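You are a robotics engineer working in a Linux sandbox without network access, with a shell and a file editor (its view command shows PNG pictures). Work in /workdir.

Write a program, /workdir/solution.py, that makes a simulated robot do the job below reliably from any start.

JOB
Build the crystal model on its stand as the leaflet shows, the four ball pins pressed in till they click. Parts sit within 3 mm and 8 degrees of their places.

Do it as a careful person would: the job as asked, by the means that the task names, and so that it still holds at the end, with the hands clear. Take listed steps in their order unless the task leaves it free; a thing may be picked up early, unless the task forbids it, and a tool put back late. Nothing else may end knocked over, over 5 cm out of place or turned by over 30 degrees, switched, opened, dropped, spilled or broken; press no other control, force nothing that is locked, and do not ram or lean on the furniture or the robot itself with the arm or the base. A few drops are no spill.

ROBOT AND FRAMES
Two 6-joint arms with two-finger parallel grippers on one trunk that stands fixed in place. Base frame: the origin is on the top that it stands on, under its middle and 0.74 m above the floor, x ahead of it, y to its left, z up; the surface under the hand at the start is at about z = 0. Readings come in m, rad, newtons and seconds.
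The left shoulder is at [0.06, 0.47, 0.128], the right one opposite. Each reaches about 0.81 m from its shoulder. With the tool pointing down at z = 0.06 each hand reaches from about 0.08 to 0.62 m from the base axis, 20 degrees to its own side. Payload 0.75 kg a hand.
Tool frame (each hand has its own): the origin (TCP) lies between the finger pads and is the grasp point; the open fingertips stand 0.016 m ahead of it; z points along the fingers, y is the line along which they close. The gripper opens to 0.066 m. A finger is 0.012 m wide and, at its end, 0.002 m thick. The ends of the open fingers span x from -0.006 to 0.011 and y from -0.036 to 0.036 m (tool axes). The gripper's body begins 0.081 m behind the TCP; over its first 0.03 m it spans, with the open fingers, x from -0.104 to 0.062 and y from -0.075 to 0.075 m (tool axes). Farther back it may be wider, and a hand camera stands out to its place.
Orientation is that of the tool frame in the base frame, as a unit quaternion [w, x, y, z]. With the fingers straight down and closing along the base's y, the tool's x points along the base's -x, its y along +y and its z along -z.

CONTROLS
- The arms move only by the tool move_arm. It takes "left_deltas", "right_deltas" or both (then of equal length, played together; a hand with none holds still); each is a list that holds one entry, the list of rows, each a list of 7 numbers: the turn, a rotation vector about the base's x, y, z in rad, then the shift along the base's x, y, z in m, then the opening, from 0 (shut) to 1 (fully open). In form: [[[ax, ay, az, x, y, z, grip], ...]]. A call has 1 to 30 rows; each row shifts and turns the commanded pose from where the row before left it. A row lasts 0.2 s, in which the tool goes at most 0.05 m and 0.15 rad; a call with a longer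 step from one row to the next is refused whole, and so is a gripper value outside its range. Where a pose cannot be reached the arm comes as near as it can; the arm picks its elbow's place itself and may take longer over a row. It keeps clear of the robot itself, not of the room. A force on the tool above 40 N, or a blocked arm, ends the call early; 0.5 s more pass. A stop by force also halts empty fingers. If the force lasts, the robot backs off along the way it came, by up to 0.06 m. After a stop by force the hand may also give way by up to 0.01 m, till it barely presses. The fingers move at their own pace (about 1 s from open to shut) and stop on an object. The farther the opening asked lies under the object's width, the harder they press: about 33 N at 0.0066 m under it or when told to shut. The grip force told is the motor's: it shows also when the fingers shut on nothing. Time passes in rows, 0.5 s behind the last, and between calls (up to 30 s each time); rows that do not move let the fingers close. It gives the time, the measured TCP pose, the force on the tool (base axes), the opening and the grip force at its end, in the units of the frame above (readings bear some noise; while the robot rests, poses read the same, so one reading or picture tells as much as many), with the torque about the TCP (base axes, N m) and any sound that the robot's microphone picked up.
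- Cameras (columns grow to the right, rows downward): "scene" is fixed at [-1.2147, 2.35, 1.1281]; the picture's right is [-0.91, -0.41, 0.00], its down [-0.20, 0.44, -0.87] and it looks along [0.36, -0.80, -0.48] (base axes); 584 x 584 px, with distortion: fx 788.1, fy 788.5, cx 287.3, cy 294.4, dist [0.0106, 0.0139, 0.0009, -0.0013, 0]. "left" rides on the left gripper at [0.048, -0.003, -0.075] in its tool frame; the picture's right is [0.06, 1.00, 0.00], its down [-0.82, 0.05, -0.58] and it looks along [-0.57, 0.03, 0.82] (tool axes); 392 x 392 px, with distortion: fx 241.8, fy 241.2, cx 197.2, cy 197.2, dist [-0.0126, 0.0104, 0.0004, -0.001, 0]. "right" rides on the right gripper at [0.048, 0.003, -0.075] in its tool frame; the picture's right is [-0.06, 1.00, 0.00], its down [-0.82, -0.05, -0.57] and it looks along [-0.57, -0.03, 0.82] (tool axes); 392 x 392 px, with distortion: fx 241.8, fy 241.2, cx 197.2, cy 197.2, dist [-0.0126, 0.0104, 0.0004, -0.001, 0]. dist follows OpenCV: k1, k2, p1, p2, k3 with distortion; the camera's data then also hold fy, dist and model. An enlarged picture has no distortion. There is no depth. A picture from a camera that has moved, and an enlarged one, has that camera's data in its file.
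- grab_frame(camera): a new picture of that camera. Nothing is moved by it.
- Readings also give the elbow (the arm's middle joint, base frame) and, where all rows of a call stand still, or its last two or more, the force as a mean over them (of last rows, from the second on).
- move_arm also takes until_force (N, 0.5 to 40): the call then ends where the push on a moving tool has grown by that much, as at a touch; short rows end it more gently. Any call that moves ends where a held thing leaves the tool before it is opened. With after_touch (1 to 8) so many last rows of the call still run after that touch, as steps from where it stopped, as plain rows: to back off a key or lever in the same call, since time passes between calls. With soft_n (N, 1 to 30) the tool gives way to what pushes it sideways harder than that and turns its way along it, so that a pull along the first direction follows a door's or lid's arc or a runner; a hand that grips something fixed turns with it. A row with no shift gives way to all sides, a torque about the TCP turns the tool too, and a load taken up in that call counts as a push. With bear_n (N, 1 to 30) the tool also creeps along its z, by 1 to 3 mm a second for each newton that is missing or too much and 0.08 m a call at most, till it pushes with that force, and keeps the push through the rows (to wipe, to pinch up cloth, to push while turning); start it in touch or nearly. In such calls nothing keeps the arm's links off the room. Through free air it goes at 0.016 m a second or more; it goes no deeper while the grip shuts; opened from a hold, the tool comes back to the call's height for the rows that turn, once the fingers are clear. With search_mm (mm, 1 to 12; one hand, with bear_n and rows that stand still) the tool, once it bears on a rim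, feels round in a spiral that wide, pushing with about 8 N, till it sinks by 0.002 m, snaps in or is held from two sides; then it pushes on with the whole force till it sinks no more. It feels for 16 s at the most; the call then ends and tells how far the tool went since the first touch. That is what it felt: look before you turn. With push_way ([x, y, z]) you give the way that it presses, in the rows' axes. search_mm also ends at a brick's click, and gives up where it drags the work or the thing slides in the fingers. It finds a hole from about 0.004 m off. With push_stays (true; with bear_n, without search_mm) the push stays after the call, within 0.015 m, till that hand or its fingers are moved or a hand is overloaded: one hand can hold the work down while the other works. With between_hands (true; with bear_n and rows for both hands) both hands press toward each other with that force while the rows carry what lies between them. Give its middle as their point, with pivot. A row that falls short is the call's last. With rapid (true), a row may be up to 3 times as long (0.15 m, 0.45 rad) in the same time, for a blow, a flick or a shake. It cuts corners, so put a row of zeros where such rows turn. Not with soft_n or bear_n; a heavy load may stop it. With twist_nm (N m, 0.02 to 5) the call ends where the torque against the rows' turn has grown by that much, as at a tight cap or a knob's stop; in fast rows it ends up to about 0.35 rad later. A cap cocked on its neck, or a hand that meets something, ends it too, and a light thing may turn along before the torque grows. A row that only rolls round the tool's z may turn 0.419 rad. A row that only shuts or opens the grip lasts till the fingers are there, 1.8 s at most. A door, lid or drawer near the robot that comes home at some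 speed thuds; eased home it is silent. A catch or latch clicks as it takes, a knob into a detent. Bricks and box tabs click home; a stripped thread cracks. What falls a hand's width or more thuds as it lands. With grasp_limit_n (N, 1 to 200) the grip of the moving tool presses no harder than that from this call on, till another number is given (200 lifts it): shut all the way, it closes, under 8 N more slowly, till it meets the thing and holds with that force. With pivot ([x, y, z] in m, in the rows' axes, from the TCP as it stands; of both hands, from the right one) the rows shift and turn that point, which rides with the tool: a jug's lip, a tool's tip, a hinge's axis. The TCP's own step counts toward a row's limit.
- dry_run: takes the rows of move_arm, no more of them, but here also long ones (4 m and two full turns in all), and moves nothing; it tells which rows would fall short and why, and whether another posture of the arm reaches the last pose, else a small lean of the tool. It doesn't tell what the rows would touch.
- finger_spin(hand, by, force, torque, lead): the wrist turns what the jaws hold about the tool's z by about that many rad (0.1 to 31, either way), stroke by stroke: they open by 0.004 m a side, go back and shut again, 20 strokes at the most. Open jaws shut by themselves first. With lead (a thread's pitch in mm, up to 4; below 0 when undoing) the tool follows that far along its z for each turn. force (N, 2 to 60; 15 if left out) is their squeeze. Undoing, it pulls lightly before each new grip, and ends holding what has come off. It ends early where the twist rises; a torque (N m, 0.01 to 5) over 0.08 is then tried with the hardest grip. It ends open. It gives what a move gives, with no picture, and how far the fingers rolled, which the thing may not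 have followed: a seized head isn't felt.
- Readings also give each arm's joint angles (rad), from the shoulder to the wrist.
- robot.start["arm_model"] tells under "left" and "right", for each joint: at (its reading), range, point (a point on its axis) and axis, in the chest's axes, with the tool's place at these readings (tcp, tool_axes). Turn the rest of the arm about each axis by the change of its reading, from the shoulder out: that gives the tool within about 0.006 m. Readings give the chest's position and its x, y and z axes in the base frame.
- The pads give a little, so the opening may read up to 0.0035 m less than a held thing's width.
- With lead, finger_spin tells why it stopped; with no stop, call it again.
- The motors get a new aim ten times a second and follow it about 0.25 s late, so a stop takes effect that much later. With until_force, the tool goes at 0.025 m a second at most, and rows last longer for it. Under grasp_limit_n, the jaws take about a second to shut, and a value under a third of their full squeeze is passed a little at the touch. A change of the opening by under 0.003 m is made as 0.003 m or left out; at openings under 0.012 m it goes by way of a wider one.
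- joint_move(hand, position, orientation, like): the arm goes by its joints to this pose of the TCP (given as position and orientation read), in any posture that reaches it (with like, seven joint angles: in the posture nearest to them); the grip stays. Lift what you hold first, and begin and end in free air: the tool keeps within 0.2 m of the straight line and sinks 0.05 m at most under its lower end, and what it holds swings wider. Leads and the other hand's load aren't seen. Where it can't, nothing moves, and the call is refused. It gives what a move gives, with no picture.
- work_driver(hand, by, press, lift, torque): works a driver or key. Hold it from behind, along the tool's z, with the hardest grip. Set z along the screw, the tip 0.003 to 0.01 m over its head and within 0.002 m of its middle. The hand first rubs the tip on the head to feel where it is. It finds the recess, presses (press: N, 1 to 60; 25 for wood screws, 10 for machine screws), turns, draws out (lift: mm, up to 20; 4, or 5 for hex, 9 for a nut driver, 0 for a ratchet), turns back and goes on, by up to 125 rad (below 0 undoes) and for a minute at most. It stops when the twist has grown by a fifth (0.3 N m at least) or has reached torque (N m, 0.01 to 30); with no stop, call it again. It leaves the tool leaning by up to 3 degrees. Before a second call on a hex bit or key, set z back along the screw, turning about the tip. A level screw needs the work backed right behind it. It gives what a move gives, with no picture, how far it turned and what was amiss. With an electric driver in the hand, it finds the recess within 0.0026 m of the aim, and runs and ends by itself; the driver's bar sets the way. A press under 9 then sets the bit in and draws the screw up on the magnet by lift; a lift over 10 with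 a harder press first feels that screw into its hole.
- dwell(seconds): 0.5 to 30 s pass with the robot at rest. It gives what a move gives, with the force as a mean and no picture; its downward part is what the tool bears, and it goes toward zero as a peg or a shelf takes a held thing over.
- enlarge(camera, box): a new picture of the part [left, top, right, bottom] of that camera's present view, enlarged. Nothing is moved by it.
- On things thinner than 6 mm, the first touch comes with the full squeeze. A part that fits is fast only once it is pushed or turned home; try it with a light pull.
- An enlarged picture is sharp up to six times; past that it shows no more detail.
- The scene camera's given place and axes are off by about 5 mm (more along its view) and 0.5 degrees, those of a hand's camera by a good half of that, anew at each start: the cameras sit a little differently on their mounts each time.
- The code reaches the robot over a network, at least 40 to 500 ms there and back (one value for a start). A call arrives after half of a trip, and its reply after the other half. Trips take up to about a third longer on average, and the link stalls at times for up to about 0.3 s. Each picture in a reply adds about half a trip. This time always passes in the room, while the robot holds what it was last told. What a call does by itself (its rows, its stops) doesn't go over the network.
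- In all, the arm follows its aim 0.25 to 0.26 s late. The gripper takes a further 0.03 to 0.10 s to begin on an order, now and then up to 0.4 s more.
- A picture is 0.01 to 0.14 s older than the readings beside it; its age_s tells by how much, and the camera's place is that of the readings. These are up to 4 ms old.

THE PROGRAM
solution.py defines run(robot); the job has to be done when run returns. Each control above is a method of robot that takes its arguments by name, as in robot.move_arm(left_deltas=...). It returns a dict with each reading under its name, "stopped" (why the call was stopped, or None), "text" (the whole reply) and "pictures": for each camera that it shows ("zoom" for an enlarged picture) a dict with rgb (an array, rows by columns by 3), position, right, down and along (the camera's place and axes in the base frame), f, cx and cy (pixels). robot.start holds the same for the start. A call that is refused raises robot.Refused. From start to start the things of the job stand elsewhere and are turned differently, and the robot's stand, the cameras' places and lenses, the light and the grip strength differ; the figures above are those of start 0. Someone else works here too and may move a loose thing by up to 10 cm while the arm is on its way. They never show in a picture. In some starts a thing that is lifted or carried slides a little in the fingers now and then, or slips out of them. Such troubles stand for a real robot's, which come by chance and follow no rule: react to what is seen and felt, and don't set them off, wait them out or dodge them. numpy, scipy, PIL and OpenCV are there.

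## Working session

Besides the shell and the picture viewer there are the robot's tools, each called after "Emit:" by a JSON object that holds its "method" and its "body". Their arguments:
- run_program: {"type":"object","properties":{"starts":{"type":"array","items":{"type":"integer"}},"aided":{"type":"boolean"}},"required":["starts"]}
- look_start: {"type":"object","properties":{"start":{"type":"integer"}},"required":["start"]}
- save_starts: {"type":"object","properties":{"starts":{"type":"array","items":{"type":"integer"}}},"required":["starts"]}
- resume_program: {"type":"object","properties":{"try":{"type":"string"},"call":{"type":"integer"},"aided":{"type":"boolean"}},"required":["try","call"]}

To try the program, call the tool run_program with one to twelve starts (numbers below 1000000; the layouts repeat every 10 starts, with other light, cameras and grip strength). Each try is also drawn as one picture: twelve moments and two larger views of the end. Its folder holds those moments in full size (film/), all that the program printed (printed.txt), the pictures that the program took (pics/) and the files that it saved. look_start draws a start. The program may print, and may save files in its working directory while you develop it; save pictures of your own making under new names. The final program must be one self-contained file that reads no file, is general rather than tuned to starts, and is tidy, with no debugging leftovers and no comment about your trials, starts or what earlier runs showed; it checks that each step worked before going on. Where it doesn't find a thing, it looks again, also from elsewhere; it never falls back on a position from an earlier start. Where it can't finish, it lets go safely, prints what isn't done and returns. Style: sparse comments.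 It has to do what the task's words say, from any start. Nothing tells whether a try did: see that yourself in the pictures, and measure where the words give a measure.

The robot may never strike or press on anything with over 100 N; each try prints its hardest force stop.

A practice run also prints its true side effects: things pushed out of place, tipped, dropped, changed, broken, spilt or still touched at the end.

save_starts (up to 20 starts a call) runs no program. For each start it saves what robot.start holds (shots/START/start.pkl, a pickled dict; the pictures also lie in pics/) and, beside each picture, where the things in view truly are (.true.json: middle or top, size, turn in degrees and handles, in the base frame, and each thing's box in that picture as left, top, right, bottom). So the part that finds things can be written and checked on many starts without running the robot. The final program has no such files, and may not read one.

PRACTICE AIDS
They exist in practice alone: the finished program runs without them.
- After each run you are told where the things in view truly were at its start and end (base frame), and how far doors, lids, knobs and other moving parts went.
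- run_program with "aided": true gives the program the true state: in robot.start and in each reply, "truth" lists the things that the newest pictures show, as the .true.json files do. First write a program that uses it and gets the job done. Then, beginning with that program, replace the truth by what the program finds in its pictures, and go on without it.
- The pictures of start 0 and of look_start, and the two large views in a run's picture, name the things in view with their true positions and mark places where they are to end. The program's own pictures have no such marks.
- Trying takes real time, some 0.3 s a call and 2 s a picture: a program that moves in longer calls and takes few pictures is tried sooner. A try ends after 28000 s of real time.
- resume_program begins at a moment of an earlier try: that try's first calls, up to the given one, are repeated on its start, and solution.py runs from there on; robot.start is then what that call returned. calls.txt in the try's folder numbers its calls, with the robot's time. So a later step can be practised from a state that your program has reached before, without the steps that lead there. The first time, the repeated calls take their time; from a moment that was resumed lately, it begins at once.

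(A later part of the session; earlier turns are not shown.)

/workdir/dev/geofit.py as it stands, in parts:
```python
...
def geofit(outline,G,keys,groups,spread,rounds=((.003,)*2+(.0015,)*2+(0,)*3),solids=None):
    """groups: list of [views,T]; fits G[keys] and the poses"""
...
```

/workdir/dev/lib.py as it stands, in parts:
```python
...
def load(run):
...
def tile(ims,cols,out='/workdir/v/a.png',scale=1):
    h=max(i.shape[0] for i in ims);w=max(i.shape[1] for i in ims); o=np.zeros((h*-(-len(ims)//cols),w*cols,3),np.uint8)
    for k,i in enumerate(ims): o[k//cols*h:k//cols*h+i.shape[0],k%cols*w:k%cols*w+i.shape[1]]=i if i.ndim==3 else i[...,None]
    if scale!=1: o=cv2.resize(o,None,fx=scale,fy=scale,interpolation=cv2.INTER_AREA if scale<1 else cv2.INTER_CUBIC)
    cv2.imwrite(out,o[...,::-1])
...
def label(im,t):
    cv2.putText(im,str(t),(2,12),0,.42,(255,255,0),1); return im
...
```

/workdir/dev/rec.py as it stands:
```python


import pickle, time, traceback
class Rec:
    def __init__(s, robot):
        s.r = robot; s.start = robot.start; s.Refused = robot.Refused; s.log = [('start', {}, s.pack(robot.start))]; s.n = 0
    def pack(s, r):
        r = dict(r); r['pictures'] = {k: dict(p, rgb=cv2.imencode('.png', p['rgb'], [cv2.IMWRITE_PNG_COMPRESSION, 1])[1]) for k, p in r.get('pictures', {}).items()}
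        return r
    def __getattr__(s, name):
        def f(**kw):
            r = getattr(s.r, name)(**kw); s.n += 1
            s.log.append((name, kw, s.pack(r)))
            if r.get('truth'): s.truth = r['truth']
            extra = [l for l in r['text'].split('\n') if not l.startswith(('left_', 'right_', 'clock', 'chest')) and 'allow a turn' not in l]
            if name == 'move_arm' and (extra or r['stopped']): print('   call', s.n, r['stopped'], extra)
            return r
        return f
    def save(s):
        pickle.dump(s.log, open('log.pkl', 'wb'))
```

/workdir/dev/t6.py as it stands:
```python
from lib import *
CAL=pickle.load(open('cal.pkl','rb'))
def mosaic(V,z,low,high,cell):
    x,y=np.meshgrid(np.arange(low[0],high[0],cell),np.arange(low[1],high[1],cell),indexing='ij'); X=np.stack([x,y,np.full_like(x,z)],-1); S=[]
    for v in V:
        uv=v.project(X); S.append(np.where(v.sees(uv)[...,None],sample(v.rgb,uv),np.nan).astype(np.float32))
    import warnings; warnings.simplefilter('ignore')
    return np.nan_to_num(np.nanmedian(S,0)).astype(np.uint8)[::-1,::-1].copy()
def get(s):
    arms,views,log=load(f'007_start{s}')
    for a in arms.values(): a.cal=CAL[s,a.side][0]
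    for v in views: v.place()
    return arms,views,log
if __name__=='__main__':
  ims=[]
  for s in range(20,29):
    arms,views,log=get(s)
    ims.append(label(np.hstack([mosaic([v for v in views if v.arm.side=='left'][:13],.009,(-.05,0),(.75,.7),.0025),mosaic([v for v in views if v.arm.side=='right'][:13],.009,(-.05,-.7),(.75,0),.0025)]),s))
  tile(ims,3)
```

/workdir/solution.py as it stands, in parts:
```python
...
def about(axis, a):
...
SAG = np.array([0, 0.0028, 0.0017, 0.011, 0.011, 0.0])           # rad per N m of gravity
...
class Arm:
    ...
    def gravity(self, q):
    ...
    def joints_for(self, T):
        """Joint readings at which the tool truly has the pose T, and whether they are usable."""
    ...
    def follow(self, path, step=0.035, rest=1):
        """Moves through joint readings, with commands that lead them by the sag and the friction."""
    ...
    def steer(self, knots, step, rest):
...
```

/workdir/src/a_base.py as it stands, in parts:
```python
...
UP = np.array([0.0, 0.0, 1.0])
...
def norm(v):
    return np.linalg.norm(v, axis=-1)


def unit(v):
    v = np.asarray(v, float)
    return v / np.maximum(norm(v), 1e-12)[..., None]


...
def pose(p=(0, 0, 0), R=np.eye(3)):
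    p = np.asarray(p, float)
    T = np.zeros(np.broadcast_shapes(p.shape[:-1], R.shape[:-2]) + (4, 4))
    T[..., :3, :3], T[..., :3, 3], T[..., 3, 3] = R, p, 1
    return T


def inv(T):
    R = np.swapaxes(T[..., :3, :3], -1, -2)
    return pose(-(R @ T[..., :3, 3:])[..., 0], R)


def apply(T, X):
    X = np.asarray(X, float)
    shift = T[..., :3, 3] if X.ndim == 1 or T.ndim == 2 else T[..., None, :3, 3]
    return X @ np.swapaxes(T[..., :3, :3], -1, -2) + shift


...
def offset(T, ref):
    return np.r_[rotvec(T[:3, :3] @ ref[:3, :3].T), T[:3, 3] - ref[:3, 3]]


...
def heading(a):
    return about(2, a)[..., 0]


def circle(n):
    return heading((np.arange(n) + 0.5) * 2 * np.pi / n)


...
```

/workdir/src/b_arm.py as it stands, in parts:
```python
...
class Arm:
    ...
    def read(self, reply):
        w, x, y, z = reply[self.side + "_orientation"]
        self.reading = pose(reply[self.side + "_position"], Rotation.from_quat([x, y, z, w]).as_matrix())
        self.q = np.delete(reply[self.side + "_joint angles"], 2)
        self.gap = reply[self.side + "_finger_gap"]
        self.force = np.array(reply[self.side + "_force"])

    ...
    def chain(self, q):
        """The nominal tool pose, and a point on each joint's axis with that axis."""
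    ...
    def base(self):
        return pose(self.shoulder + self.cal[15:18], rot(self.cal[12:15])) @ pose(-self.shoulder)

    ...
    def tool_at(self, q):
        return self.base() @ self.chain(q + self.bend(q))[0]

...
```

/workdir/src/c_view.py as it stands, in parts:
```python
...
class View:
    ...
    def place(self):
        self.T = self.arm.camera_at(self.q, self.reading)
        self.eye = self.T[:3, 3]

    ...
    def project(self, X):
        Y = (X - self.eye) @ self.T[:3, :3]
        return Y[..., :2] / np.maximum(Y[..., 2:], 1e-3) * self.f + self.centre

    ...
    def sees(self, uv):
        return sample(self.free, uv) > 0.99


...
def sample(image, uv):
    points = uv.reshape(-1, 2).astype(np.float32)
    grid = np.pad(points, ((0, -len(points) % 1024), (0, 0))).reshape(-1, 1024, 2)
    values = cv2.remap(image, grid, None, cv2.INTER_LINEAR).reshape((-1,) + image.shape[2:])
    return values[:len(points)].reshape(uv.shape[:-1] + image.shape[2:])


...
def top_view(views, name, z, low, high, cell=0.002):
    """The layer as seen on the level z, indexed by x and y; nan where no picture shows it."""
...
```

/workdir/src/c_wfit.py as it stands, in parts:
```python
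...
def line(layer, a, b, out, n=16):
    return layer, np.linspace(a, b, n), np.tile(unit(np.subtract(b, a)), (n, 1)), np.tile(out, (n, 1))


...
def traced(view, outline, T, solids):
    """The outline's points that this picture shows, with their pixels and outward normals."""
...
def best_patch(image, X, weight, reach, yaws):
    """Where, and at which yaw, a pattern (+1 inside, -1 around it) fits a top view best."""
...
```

View /workdir/v/a.png

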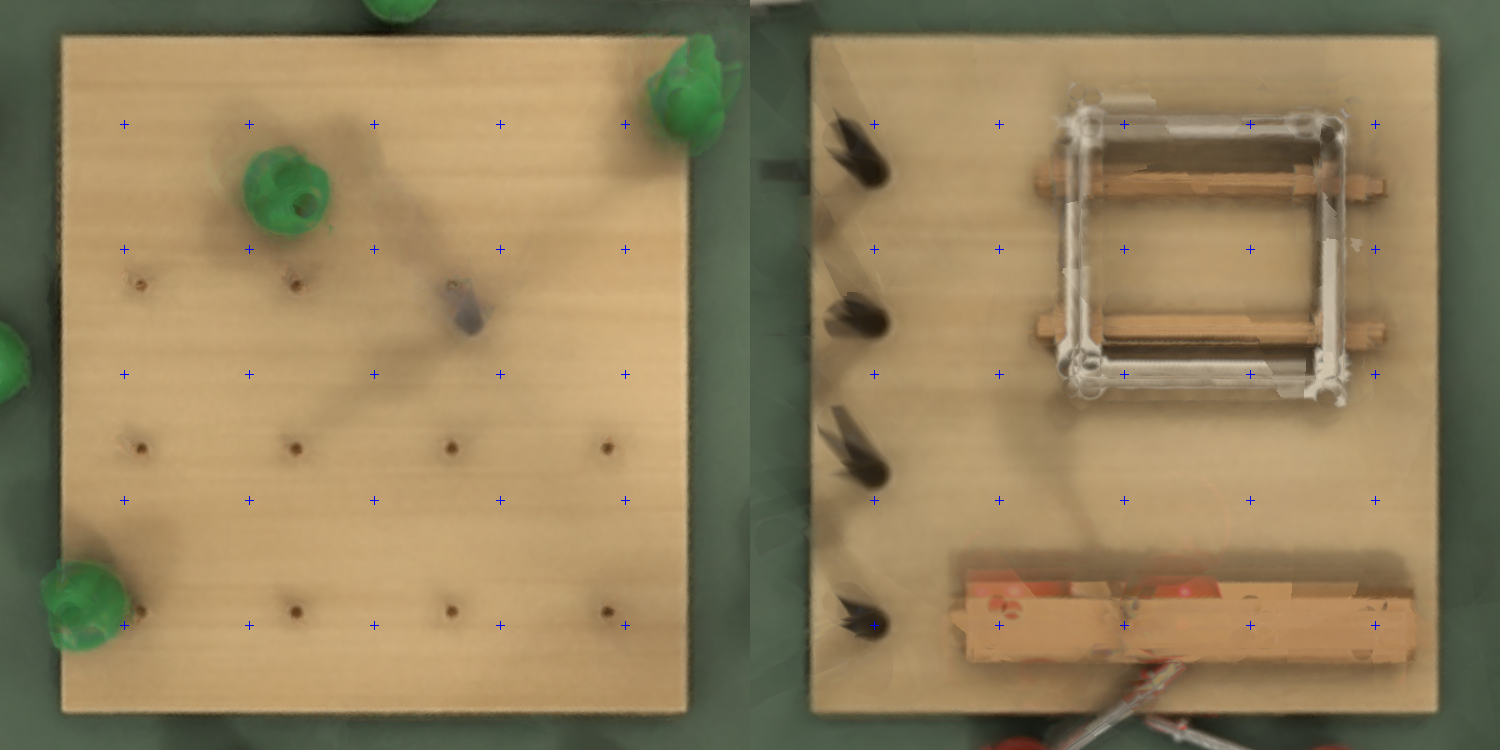

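```bash
cd /workdir/dev && cat > t8.py <<'E'
from t6 import *
TR=pickle.load(open('trays.pkl','rb'))
s=20
arms,views,log=get(s)
def into(V,T):
    for v in V: v.place(); v.T=inv(T)@v.T; v.eye=v.T[:3,3]
R=[v for v in views if v.arm.side=='right']; L=[v for v in views if v.arm.side=='left']
into(R,TR[s,'right']); ims=[]
row=[]
for z in (.022,.026,.03,.034):
    im=mosaic(R[:13],z,(-.125,-.13),(-.075,.08),.0004)
    for y in (-.1,-.05,0,.05): cv2.drawMarker(im,(int((.08-y)/.0004),int((.025)/.0004)),(0,0,255),0,8)
    row.append(label(im,z))
ims.append(np.vstack(row))
into(L,TR[s,'left']); row=[]
for v in L[:13]:
    for c in ([-.095,-.093,0],[-.03,-.031,0],[.035,.031,0]):
        c=np.array(c); d=c-v.eye
        if norm(d[:2])>.55*v.eye[2] and v.sees(v.project(np.array([c,c+.04*UP]))).all() and len(row)<10:
            a,z=np.meshgrid(np.arange(-.01,.01,.0002),np.arange(.05,0,-.0002))
            im=sample(v.rgb,v.project(c+a[...,None]*unit(np.cross(UP,d))+z[...,None]*UP)).copy()
            for zz in (.01,.02,.03,.04): im[int((.05-zz)/.0002),:15]=(0,0,255)
            row.append(im)
ims.append(np.vstack([np.hstack(row[:5]),np.hstack(row[-5:])]))
a=arms['left']; into(L,a.base()@pose(a.shoulder*[1,1,0]))
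im=mosaic(L[:13],.02,(-.15,-.15),(.15,.15),.0006)
for x in np.arange(-.1,.11,.05):
        for y in np.arange(-.1,.11,.05): cv2.drawMarker(im,(int((.15-y)/.0006),int((.15-x)/.0006)),(0,255,255),0,8)
ims.append(np.clip(im*1.8,0,255).astype(np.uint8))
ims+=[np.clip(cv2.resize(v.rgb,(500,500))*1.8,0,255).astype(np.uint8) for v in (L[7],R[7],L[6])]
tile(ims,3)
E
python3 t8.py
```

```text
(no output)
```

View /workdir/v/a.png

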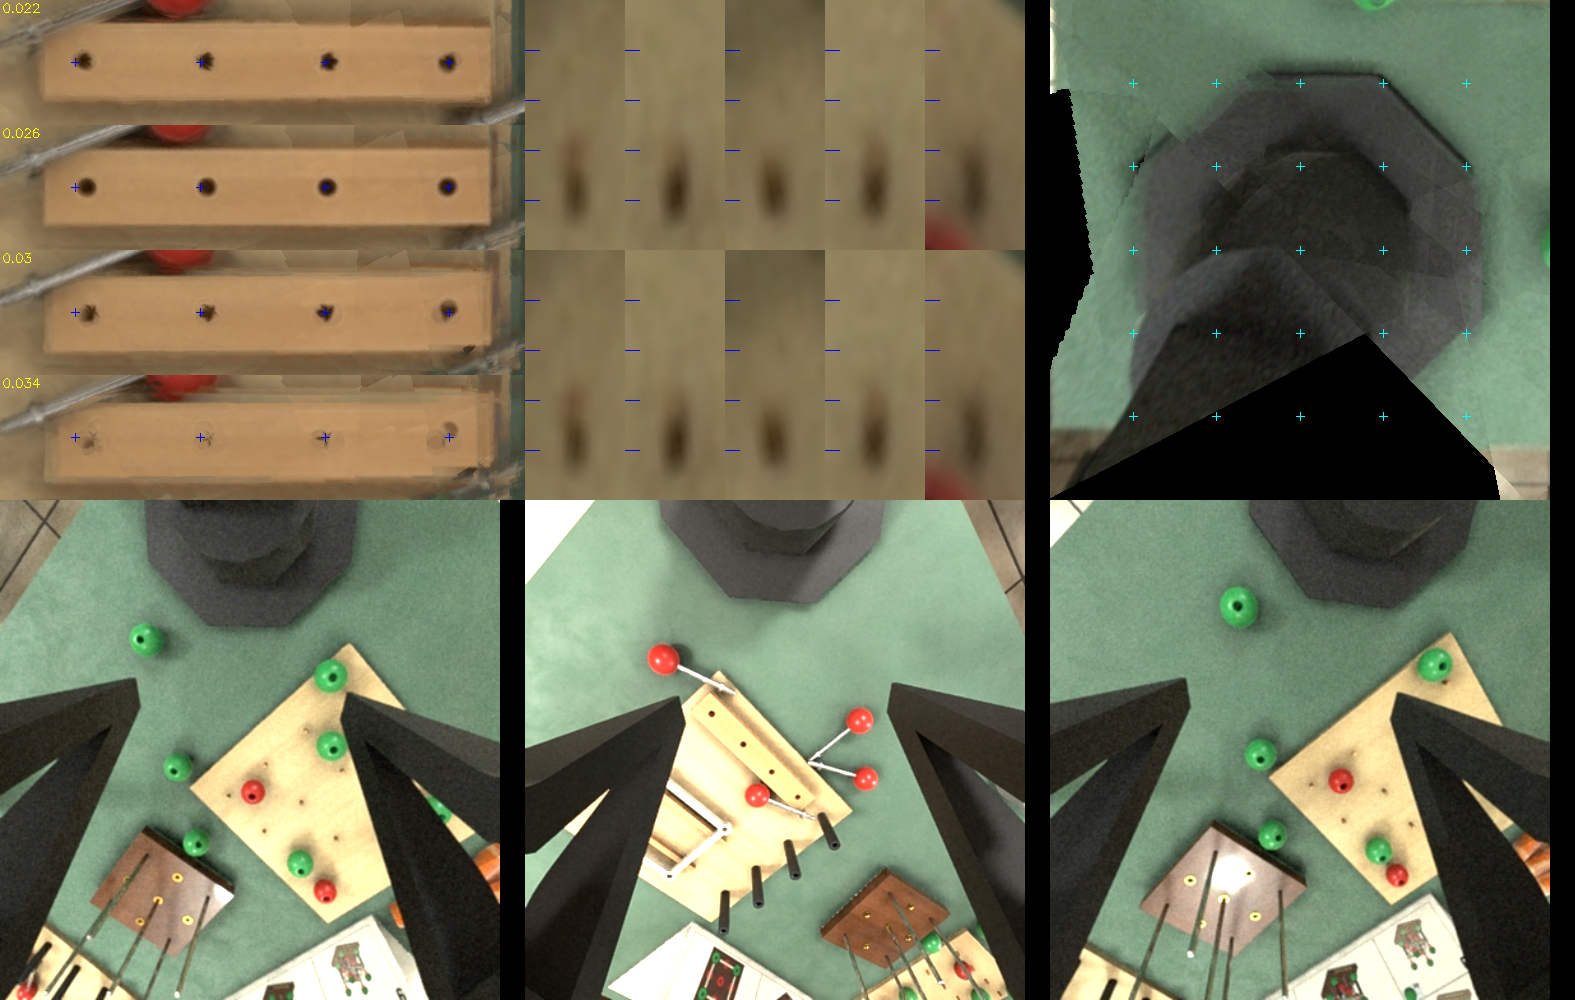

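```bash
cd /workdir/dev && cat > t8.py <<'E'
from t6 import *
from geofit import geofit
LAYERS['paper']=lambda green,warm,light: 0.15*light-np.abs(green)-0.5*np.maximum(warm-0.2,0)
G=dict(w=.205,lean=.08,h=.28,z=.004,a=.102,c=.123,pz=.02)
def leaf(eye):
    w=G['w']; Y=np.array([0,1.,0]); up=np.array([G['lean'],0,.25]); z=G['z']*UP
    return [line('light',z-w*Y*.95,z+w*Y*.95,-unit(up))]+[line('light',z+s*w*Y,z+s*w*Y+up*.8,s*Y) for s in(-1,1)]
def plate(eye):
    return [l for k in range(8) for o,r,h in[(heading(k*np.pi/4),G['a'] if k%2==0 else G['c'],.03)] for l in [line('red',o*r-h*np.cross(UP,o)+G['pz']*UP,o*r+h*np.cross(UP,o)+G['pz']*UP,o,8)]]
G['c']=.1026
groups=[];ims=[];pl=[]
for s in (20,21,22,25,26):
    arms,views,log=get(s)
    for a in arms.values():
        V=[v for v in views if v.arm is a][:13]
        im,X=top_view(V,'paper',.005,(.35,-.45),(.7,.45),.004)
        def wt(x,y):
            d=np.maximum(-x,np.abs(y)-.205); return -np.sign(d)*(d<.02)*(x<.03)
        sc,T=best_patch(im,X,wt,.23,np.radians(np.arange(-12,13,1.5)))
        F=Fit(leaf,T,V,[.03,.03,.03,.01,.02,.003],.02); groups.append([V,F.T]); print(s,round(sc,2),round(F.support,2),offset(F.T,T)*1000,end=' ')
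        B=pose(apply(a.base(),a.shoulder*[1,1,0])*[1,1,0]); F=Fit(plate,B,V,[.001,.001,.05,.01,.01,.001],.012); pl.append([V,F.T]); print(round(F.support,2),offset(F.T,B)*1000)
        for v in V: v.layers={}
geofit(leaf,G,['w','lean','z'],groups,[.0001,.0001,.02,.005,.005,.00005],(.01,.005,.002,0))
print([ (offset(T,np.eye(4))*1000).round() for V,T in groups][:4])
geofit(plate,G,['a','c','pz'],pl,[.0001,.0001,.02,.005,.005,.00005],(.005,.003,.002,0))
for (V,T),(_,P) in list(zip(groups,pl))[2:6]:
    for v in (V[2],V[7],V[11]):
        im=v.rgb.copy()
        for o,t in((leaf,T),(plate,P)):
            for l,X,uv,n in traced(v,o,t,None):
                for u in uv: cv2.circle(im,tuple(u.round().astype(int)),1,(255,0,255),-1)
        ims.append(im)
tile(ims,4)
E
python3 t8.py
```

```text
20 0.16 0.5 [ -4.03 -12.97 -27.25   4.55   3.22  -0.26] 0.36 [ 0.07  0.15 -6.28 -0.02 -2.46 -1.89]
20 0.2 0.24 [-3.99  2.55 18.95  1.5   1.72  0.32] 0.34 [-0.07  0.12 21.24 10.82  4.96 -1.39]
21 0.19 0.41 [ 3.39 -5.25 -4.92  1.91 -0.27 -0.24] 0.34 [ 0.08  0.04  2.14 -7.19 -1.31 -1.41]
21 0.2 0.65 [-3.26  2.06  3.66  4.59  2.42 -0.95] 0.34 [-0.03  0.06 15.44 10.26  2.98 -0.85]
22 0.2 0.51 [  4.3    8.44 -15.05   4.99  -5.37  -1.21] 0.38 [ 0.12  0.23 -4.9   0.59 -3.56 -3.73]
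22 0.22 0.49 [ 9.77  9.36 43.68 -0.12 10.06 -0.37] 0.31 [-0.14  0.16 -5.34  1.62  2.61 -2.16]
25 0.16 0.51 [-5.1  19.07  9.3   0.04  0.39 -0.59] 0.39 [ 0.07  0.11 -2.51 -0.26 -5.59 -2.4 ]
25 0.17 0.55 [-4.52 19.35 12.66  3.01 11.   -1.4 ] 0.34 [ 0.02  0.1   5.44  1.85  1.52 -0.13]
26 0.18 0.14 [ -6.84   7.88 -22.92  -4.73   7.54   0.02] 0.3 [ 0.02  0.03  2.77 16.06  1.46 -0.33]
26 0.17 0.6 [-7.48 10.07 -1.41  4.39  4.72 -1.21] 0.21 [ 0.04  0.01  4.83 -0.29  2.31 -0.79]
{'w': 204.97, 'lean': 80.36, 'z': 3.95} {'light': 2.035}
{'w': 205.11, 'lean': 80.35, 'z': 3.84} {'light': 1.119}
{'w': 205.23, 'lean': 80.43, 'z': 3.8} {'light': 0.904}
{'w': 205.28, 'lean': 80.28, 'z': 3.77} {'light': 0.899}
[array([ -4., -13., -28., 507.,  81.,  -0.]), array([ -4.,   3.,  21., 448., 445.,   0.]), array([  3.,  -5.,  -5., 500., -15.,  -0.]), array([ -3.,   2.,   4., 523., -59.,  -1.])]
{'a': 102.41, 'c': 102.6, 'pz': 15.51} {'red': 2.147}
{'a': 102.46, 'c': 102.53, 'pz': 14.12} {'red': 1.011}
{'a': 102.41, 'c': 102.44, 'pz': 13.29} {'red': 0.783}
{'a': 102.37, 'c': 102.36, 'pz': 12.82} {'red': 0.675}
```

View /workdir/v/a.png

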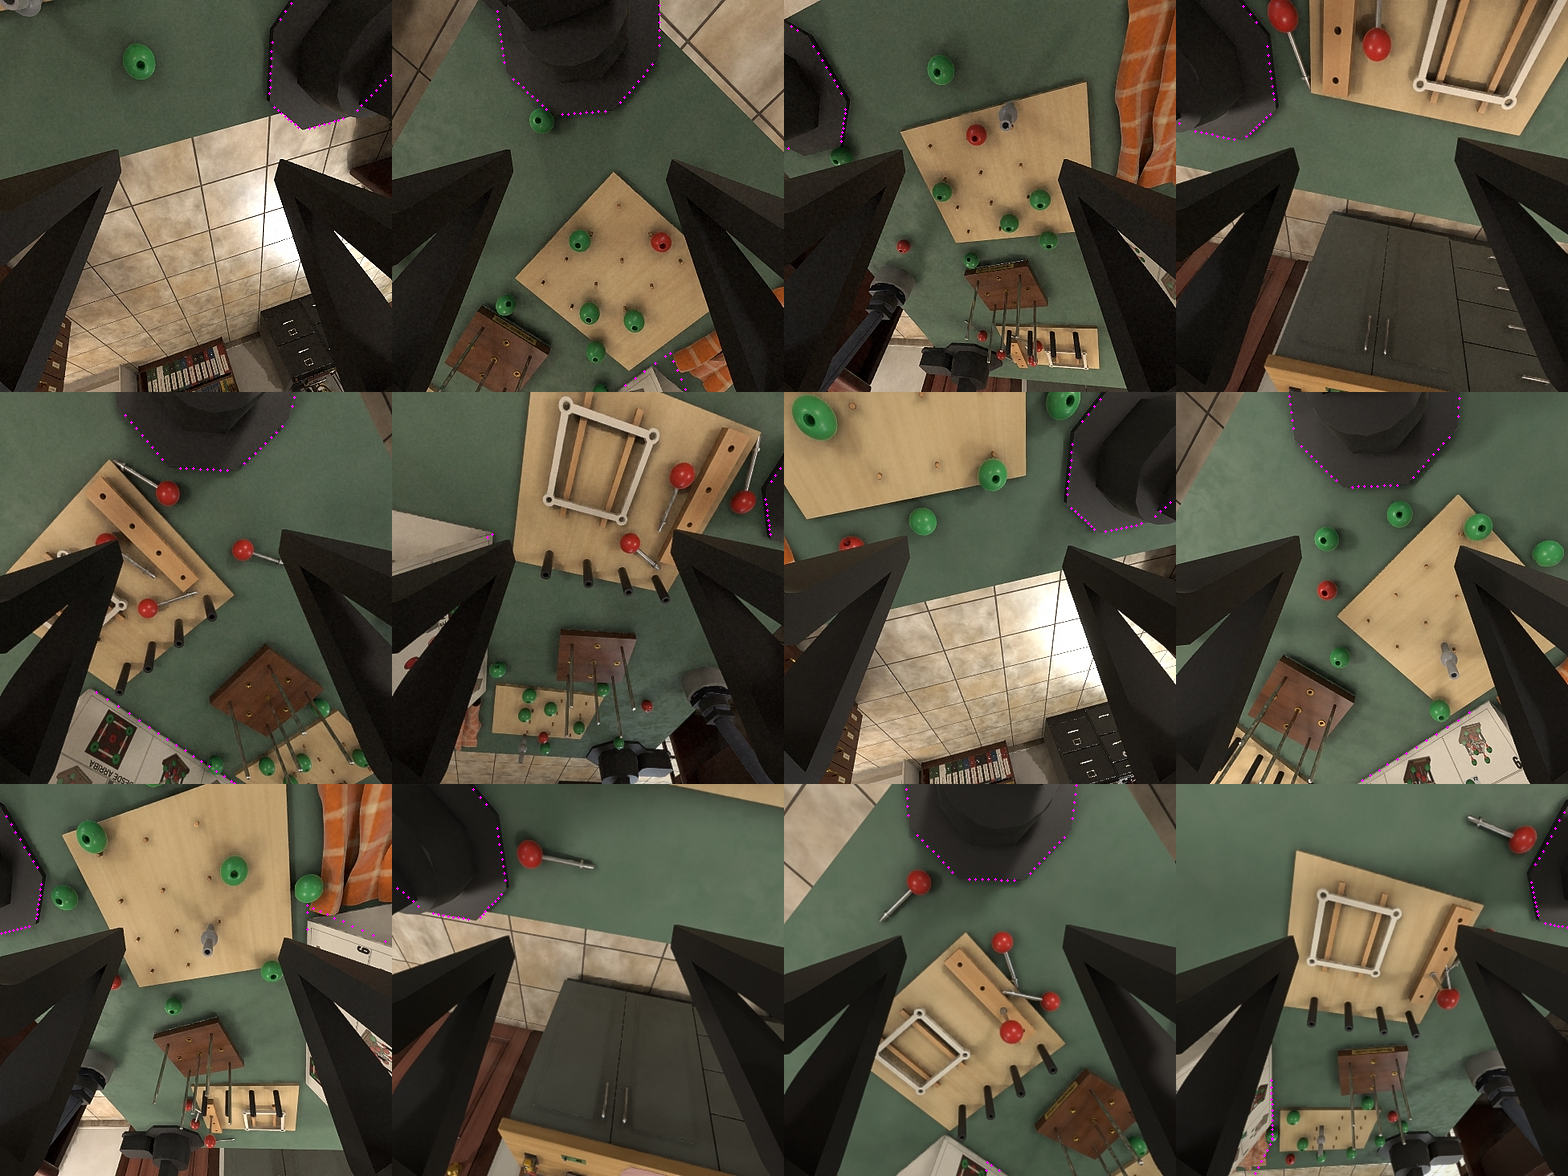

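```bash
cd /workdir && cat > dev/build.sh <<'E'
#!/bin/bash
# build.sh [dev files...]
cd /workdir; cat src/*.py > solution.py
if [ $# -gt 0 ]; then cat dev/rec.py >> solution.py; for f in "$@"; do cat dev/$f >> solution.py; done; fi
python3 -m py_compile solution.py && wc -l solution.py
E
chmod +x dev/build.sh
cat >> dev/rec.py <<'E'
real_run = globals().get('run')
def run(robot):
    robot=Rec(robot)
    try: main(robot)
    except Exception: print(traceback.format_exc())
    robot.save()
E
cat > dev/x_stair.py <<'E'
def main(robot):
    a=Arm(robot,'left'); out=[]
    q,ok=a.joints_for(pose([.33,.05,.24],about(2,.3)@np.diag([-1.,1,-1])))
    a.follow([q])
    def go(d,rest=1):
        a.steer(np.array([a.command,a.command+d]),.03,rest); out.append(np.r_[a.command,a.q-SAG*a.gravity(a.q)])
    for s in (1,-1,1):
        for k in range(25): go(s*np.array([.0012,.002,-.0015,.001,.001,.001]))
    for k in range(5): go(np.zeros(6)+1e-9)
    for k in range(12): go(np.array([0,0,0,0,0,.01]))
    for k in range(12): go(np.array([0,.004,-.004,0,0,0]))
    np.save('stair.npy',out)
    print(robot.log[-1][2]['text'],robot.log[-1][2]['left_joint angles'],robot.log[-1][2]['left_position'])
E
dev/build.sh x_stair.py
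```

```text
656 solution.py
```

Emit:
{"method": "run_program", "body": {"starts": [30,31], "aided": true}}

```text
start 30: the program ran to its end; ended at 122 s after 105 calls; force stops 0; side effects: none; picture: runs/008_start30/film.png
truly, at the start (base frame, m): crystal model stand middle [0.304, 0.069, 0.075], turned 100.0 degrees; green bead middle [0.069, 0.31, 0.016], turned 148.0 degrees; green bead middle [0.191, 0.229, 0.016], turned 47.0 degrees; green bead middle [0.231, 0.428, 0.025], turned -65.0 degrees; green bead middle [0.382, 0.257, 0.025], turned -173.0 degrees; red bead middle [0.273, 0.278, 0.023], turned -146.0 degrees; green bead middle [0.289, 0.382, 0.025], turned -71.0 degrees; green bead middle [0.278, 0.171, 0.017], turned 127.0 degrees; green bead middle [0.424, 0.419, 0.025], turned -177.0 degrees; green bead middle [0.438, 0.36, 0.025], turned 71.0 degrees; red bead middle [0.435, 0.253, 0.023], turned -136.0 degrees; grey spindle bead middle [0.499, 0.363, 0.036], turned 85.0 degrees; black spacer tube middle [0.255, -0.16, 0.039], turned -90.0 degrees; black spacer tube middle [0.315, -0.16, 0.039], turned -90.0 degrees; black spacer tube middle [0.375, -0.16, 0.039], turned -90.0 degrees; black spacer tube middle [0.435, -0.16, 0.039], turned -90.0 degrees
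truly, at the end (base frame, m): crystal model stand middle [0.304, 0.069, 0.075], turned 100.0 degrees; green bead middle [0.069, 0.31, 0.016], turned 148.0 degrees; green bead middle [0.191, 0.229, 0.016], turned 47.0 degrees; green bead middle [0.231, 0.428, 0.025], turned -65.0 degrees; green bead middle [0.382, 0.257, 0.025], turned -173.0 degrees; red bead middle [0.273, 0.278, 0.023], turned -146.0 degrees; green bead middle [0.289, 0.382, 0.025], turned -71.0 degrees; green bead middle [0.278, 0.171, 0.017], turned 127.0 degrees; green bead middle [0.424, 0.419, 0.025], turned -177.0 degrees; green bead middle [0.438, 0.36, 0.025], turned 71.0 degrees; red bead middle [0.435, 0.253, 0.023], turned -136.0 degrees; grey spindle bead middle [0.499, 0.363, 0.036], turned 85.0 degrees; black spacer tube middle [0.255, -0.16, 0.039], turned -90.0 degrees; black spacer tube middle [0.315, -0.16, 0.039], turned -90.0 degrees; black spacer tube middle [0.375, -0.16, 0.039], turned -90.0 degrees; black spacer tube middle [0.435, -0.16, 0.039], turned -90.0 degrees
clock: 121.5
left_position: [0.3188, 0.027, 0.214]
left_orientation: [-0.016, -0.2, 0.98, 0.015]
left_force: [-10.5, 19.0, -9.9]
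left_torque: [-0.25, -0.23, -0.01]
left_finger_gap: 0.066
left_gripper_force: 0.1
left_joint angles: [1.033, 0.675, 0.0, 0.595, 0.024, 1.908, 1.443]
left_elbow: [0.1799, 0.2691, 0.3249]
right_position: [0.3671, -0.2016, 0.2234]
right_orientation: [-0.005, 0.0, 1.0, -0.005]
right_force: [-3.9, -3.6, -3.5]
right_torque: [0.09, -0.18, -0.01]
right_finger_gap: 0.066
right_gripper_force: 0.0
right_joint angles: [0.719, 0.176, 0.0, 1.361, 0.0, 1.62, 0.717]
right_elbow: [0.1438, -0.3972, 0.413]
left joints allow a turn about the tool's z of: [4.363, -1.571]
chest position: [0.0, 0.0, 0.1279]
chest axes: [[1.0, 0.0, 0.0], [0.0, 1.0, 0.0], [0.0, 0.0, 1.0]] [1.033, 0.675, 0.0, 0.595, 0.024, 1.908, 1.443] [0.3188, 0.027, 0.214]

start 31: the program ran to its end; ended at 125 s after 105 calls; force stops 0; side effects: none; picture: runs/008_start31/film.png
truly, at the start (base frame, m): crystal model stand middle [0.294, -0.039, 0.075], turned -172.0 degrees; green bead middle [0.253, 0.255, 0.025], turned 5.0 degrees; green bead middle [0.321, 0.427, 0.016], turned 127.0 degrees; green bead middle [0.097, 0.351, 0.016], turned -171.0 degrees; green bead middle [0.349, 0.168, 0.025], turned 155.0 degrees; red bead middle [0.097, 0.125, 0.014], turned -130.0 degrees; green bead middle [0.409, 0.21, 0.025], turned 115.0 degrees; green bead middle [0.488, 0.041, 0.017], turned -15.0 degrees; green bead middle [0.24, 0.068, 0.017], turned -9.0 degrees; green bead middle [0.409, 0.117, 0.025], turned 26.0 degrees; red bead middle [0.341, 0.337, 0.023], turned -49.0 degrees; grey spindle bead middle [0.394, 0.36, 0.045], turned 31.0 degrees; black spacer tube middle [0.248, -0.257, 0.039], turned -91.0 degrees; black spacer tube middle [0.308, -0.258, 0.039], turned -91.0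 degrees; black spacer tube middle [0.368, -0.258, 0.039], turned -91.0 degrees; black spacer tube middle [0.428, -0.259, 0.039], turned -91.0 degrees
truly, at the end (base frame, m): crystal model stand middle [0.294, -0.039, 0.075], turned -172.0 degrees; green bead middle [0.253, 0.255, 0.025], turned 5.0 degrees; green bead middle [0.321, 0.427, 0.016], turned 127.0 degrees; green bead middle [0.097, 0.351, 0.016], turned -171.0 degrees; green bead middle [0.349, 0.168, 0.025], turned 155.0 degrees; red bead middle [0.097, 0.125, 0.014], turned -130.0 degrees; green bead middle [0.488, 0.041, 0.017], turned -15.0 degrees; green bead middle [0.24, 0.068, 0.017], turned -9.0 degrees; green bead middle [0.409, 0.117, 0.025], turned 26.0 degrees; red bead middle [0.341, 0.337, 0.023], turned -49.0 degrees; grey spindle bead middle [0.394, 0.36, 0.045], turned 31.0 degrees; black spacer tube middle [0.248, -0.257, 0.039], turned -91.0 degrees; black spacer tube middle [0.308, -0.258, 0.039], turned -91.0 degrees; black spacer tube middle [0.368, -0.258, 0.039], turned -91.0 degrees; black spacer tube middle [0.428, -0.259, 0.039], turned -91.0 degrees; white square frame middle [0.391, -0.394, 0.021], turned -91.0 degrees
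clock: 125.1
left_position: [0.3181, 0.0281, 0.2146]
left_orientation: [-0.017, -0.201, 0.979, 0.015]
left_force: [-6.7, 12.3, -3.5]
left_torque: [0.26, 0.12, -0.03]
left_finger_gap: 0.0661
left_gripper_force: 0.0
left_joint angles: [1.033, 0.668, 0.0, 0.606, 0.026, 1.908, 1.445]
left_elbow: [0.179, 0.2697, 0.3272]
right_position: [0.4043, -0.363, 0.2234]
right_orientation: [-0.006, -0.001, 1.0, -0.002]
right_force: [1.4, 1.3, 1.5]
right_torque: [-0.1, 0.1, -0.04]
right_finger_gap: 0.0661
right_gripper_force: 0.0
right_joint angles: [0.302, 0.012, 0.0, 1.573, 0.0, 1.571, 0.298]
right_elbow: [0.1199, -0.4509, 0.4271]
left joints allow a turn about the tool's z of: [4.363, -1.571]
chest position: [-0.0, -0.0001, 0.128]
chest axes: [[1.0, 0.0, 0.0], [0.0, 1.0, 0.0], [0.0, 0.0, 1.0]] [1.033, 0.668, 0.0, 0.606, 0.026, 1.908, 1.445] [0.3181, 0.0281, 0.2146]
```

```bash
cd /workdir/dev && cat > t8.py <<'E'
from lib import *
ims=[]
for s in (30,31):
    d=np.load(f'../runs/008_start{s}/stair.npy')
    for j in range(6):
        im=np.full((330,520,3),255,np.uint8); c=d[:,j]; q=d[:,6+j]; m=c[:75].mean(); k=3000 if j in(1,2) else 6000
        for y in np.arange(-.05,.051,.01): cv2.line(im,(0,int(165-y*k)),(520,int(165-y*k)),(220,220,220))
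        for a,col in((c,(0,0,255)),(q,(255,0,0))): cv2.polylines(im,[np.c_[np.arange(len(a))*5,165-(a-m)*k].astype(np.int32)],False,col)
        ims.append(im)
tile(ims,3)
E
python3 t8.py
```

```text
(no output)
```

View /workdir/v/a.png

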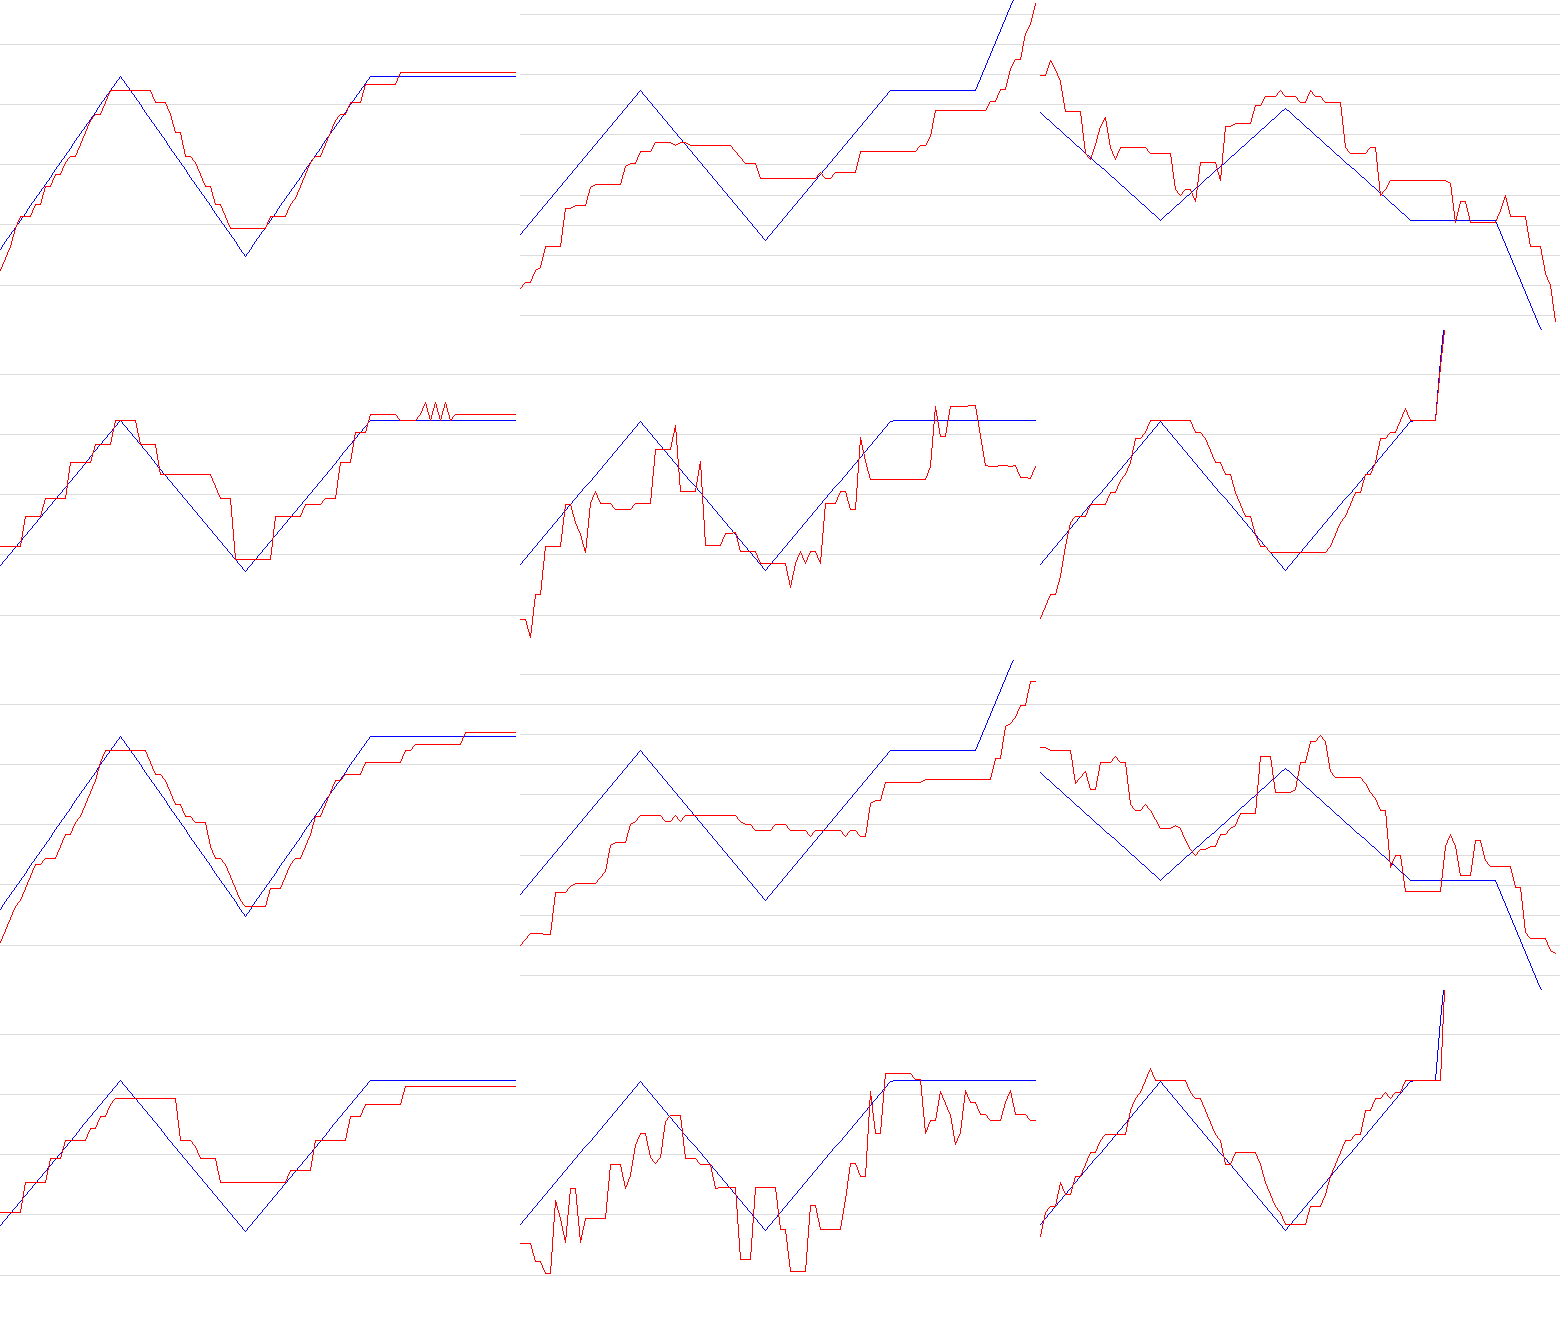

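```bash
cd /workdir/dev && cat > t8.py <<'E'
from t6 import *
ims=[]
for s in range(20,29):
    arms,views,log=get(s)
    for a in arms.values():
        V=[v for v in views if v.arm is a][:13]; v=V[0]
        rgb=np.mean([w.rgb for w in V],0).astype(np.float32); row=[]
        for side in(-1,1):
            y,x=np.meshgrid(np.arange(-.008,.008,.0001)+side*.035,np.arange(.016,-.012,-.0001))
            im=np.clip(sample(rgb,v.project(apply(a.tool_at(v.q),np.stack([x,y,0*x+.016],-1))))*2,0,255).astype(np.uint8)
            for xx in(-.006,0,.006,.011): cv2.drawMarker(im,(int((side*v.gap/2-y[0,0])/.0001),int((.016-xx)/.0001)),(255,0,0),0,7)
            row.append(im)
        ims.append(label(np.hstack(row),(a.cal[21:]*1000).round(1)))
tile(ims[:15],5)
E
python3 t8.py
```

```text
(no output)
```

View /workdir/v/a.png

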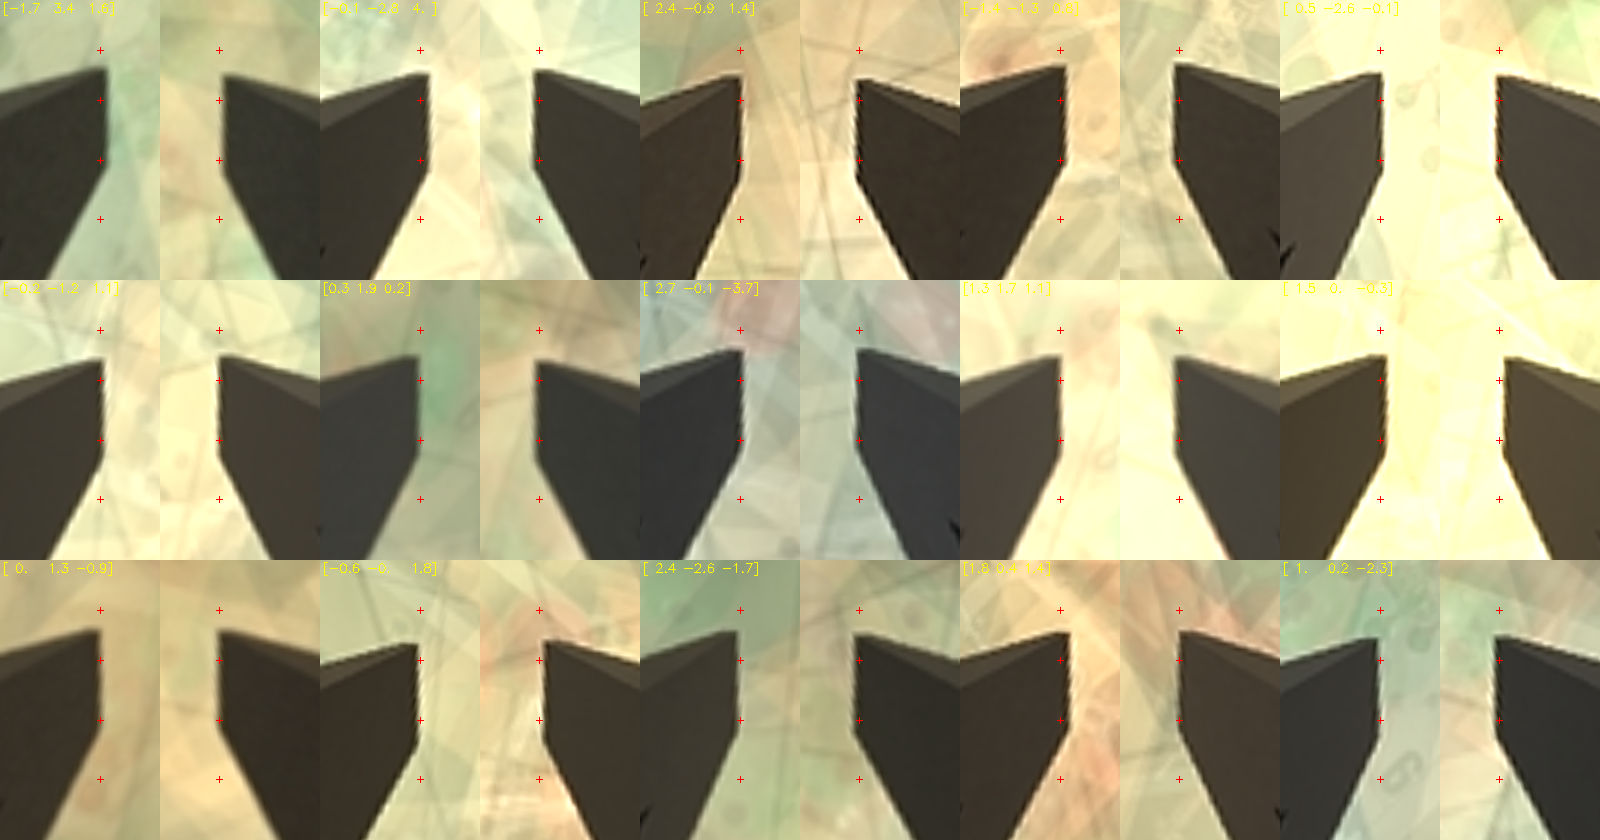

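```bash
cd /workdir/dev && cat > t8.py <<'E'
from lib import *
np.set_printoptions(precision=4)
ims=[]
for s in (30,31):
    d=np.load(f'../runs/008_start{s}/stair.npy'); arms,_,log=load(f'008_start{s}'); a=arms['left']; tau=[];e=[]
    for (n,kw,r),row in zip(log[2:],d):
        a.read(r); T,P,A=a.chain(a.q); J=np.c_[np.cross(A,T[:3,3]-P),A]
        tau.append(J@np.r_[r['left_force'],r['left_torque']]); e.append(row[:6]-row[6:])
    tau=np.array(tau);e=np.array(e)
    for j in range(6):
        k=np.polyfit(tau[:,j],e[:,j],1); print(s,j,k,round(np.std(e[:,j]-np.polyval(k,tau[:,j])),4),np.percentile(tau[:,j],[3,50,97]),tau[75:80,j].std().round(3))
    print(np.array([r['right_force']+r['right_torque'] for n,kw,r in log[2:]]).std(0))
    K=np.array([.006,.0028,.0033,.011,.011,.03])
    err=np.array([offset(a.chain(row[6:]-K*t)[0],a.chain(row[:6])[0]) for row,t in zip(d,tau)])*1000
    print(err.mean(0),err.std(0)); print(err[70:84].round(1))
E
python3 t8.py
```

```text
30 0 [-0.0032 -0.0007] 0.0018 [-0.6883 -0.1504  0.4305] 0.225
30 1 [-0.0001  0.0075] 0.013 [-2.422   0.4292  2.868 ] 0.194
30 2 [-0.0005 -0.0099] 0.0068 [-4.3397  0.5398  4.8174] 0.12
30 3 [-0.0081 -0.0018] 0.0024 [-0.3177 -0.091   0.1686] 0.097
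30 4 [0.0004 0.0044] 0.0045 [-3.933   0.7472  3.9254] 0.128
30 5 [-0.036   0.0008] 0.0032 [-0.0605 -0.0052  0.0635] 0.011
[0.5355 0.4926 0.5293 0.0179 0.0197 0.0191]
[-14.3142  -6.1912  -2.2607  -0.2508  -1.4155   2.4513] [37.1087 23.0025  3.3882  2.6592  3.8129  8.2113]
[[  2.4  -0.   -0.1  -1.5   1.2   0.9]
 [-55.5 -29.7   1.4   2.6  -5.7  10.8]
 [-41.3 -21.9   0.9   1.4  -3.1   9.5]
 [ -7.2  -3.8   2.7  -1.5   1.2   3.8]
 [-24.1 -11.6  -1.3   0.1  -0.6   6.4]
 [-23.2 -12.3  -0.9   1.1  -0.5   5.4]
 [-25.  -10.5  -3.9  -0.8  -1.3   6.1]
 [-23.4  -9.5  -4.1  -1.   -1.3   5.5]
 [-21.2  -8.8  -3.1  -0.8  -0.5   5.8]
 [-24.5 -12.4  -1.    0.6  -0.5   6.3]
 [-19.3 -10.8  -0.9  -0.7  -1.1   4.7]
 [-29.7 -18.    0.4   1.1  -2.    6.4]
 [-64.  -36.8  -2.3   3.1  -7.4  11.5]
 [ -9.9  -5.6  -3.3  -0.3  -1.1   2.6]]
31 0 [-0.0044  0.0003] 0.0021 [-0.6742 -0.1176  0.421 ] 0.166
31 1 [0.0018 0.0078] 0.0131 [-2.5669  0.0547  3.1381] 0.223
31 2 [-0.0012 -0.0086] 0.0085 [-5.4217  0.1364  5.4309] 0.165
31 3 [-0.012  -0.0012] 0.0024 [-0.3391 -0.0994  0.231 ] 0.063
31 4 [0.0004 0.0056] 0.0054 [-4.8489  0.3114  4.3899] 0.068
31 5 [-0.013  -0.0005] 0.0029 [-0.0425 -0.0012  0.0447] 0.025
[0.4605 0.5566 0.4934 0.0203 0.0226 0.0203]
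[-11.1784  -5.1996   0.5733   0.1317  -0.5212   2.3065] [44.0577 27.6083  3.5409  3.1999  4.4833  9.4621]
[[-52.1 -31.    0.8   3.2  -5.2  11.5]
 [ 13.1   4.3   5.8   0.4   3.8  -0.7]
 [ 13.9   7.5   0.1  -1.6   3.1  -1.2]
 [-12.4  -8.4   3.6   1.3  -0.2   4.1]
 [  2.9  -2.3   7.    1.9   3.1   2.2]
 [  7.    1.5   3.8   0.    3.    1.7]
 [  1.7   0.1   0.2  -0.8   2.2   3.1]
 [  5.8   0.5   4.9   0.5   3.3   2.4]
 [  3.4   0.2   1.6  -0.1   2.6   2.6]
 [  3.5  -0.8   4.4   0.8   2.9   2.4]
 [  4.7   1.6  -8.9  -0.2   2.4   1.7]
 [ 32.3  20.9  -3.9  -4.2   5.   -4.8]
 [-40.8 -22.9  -0.6   2.4  -3.5   8. ]
 [-55.6 -33.6   0.3   4.3  -6.2   9.3]]
```

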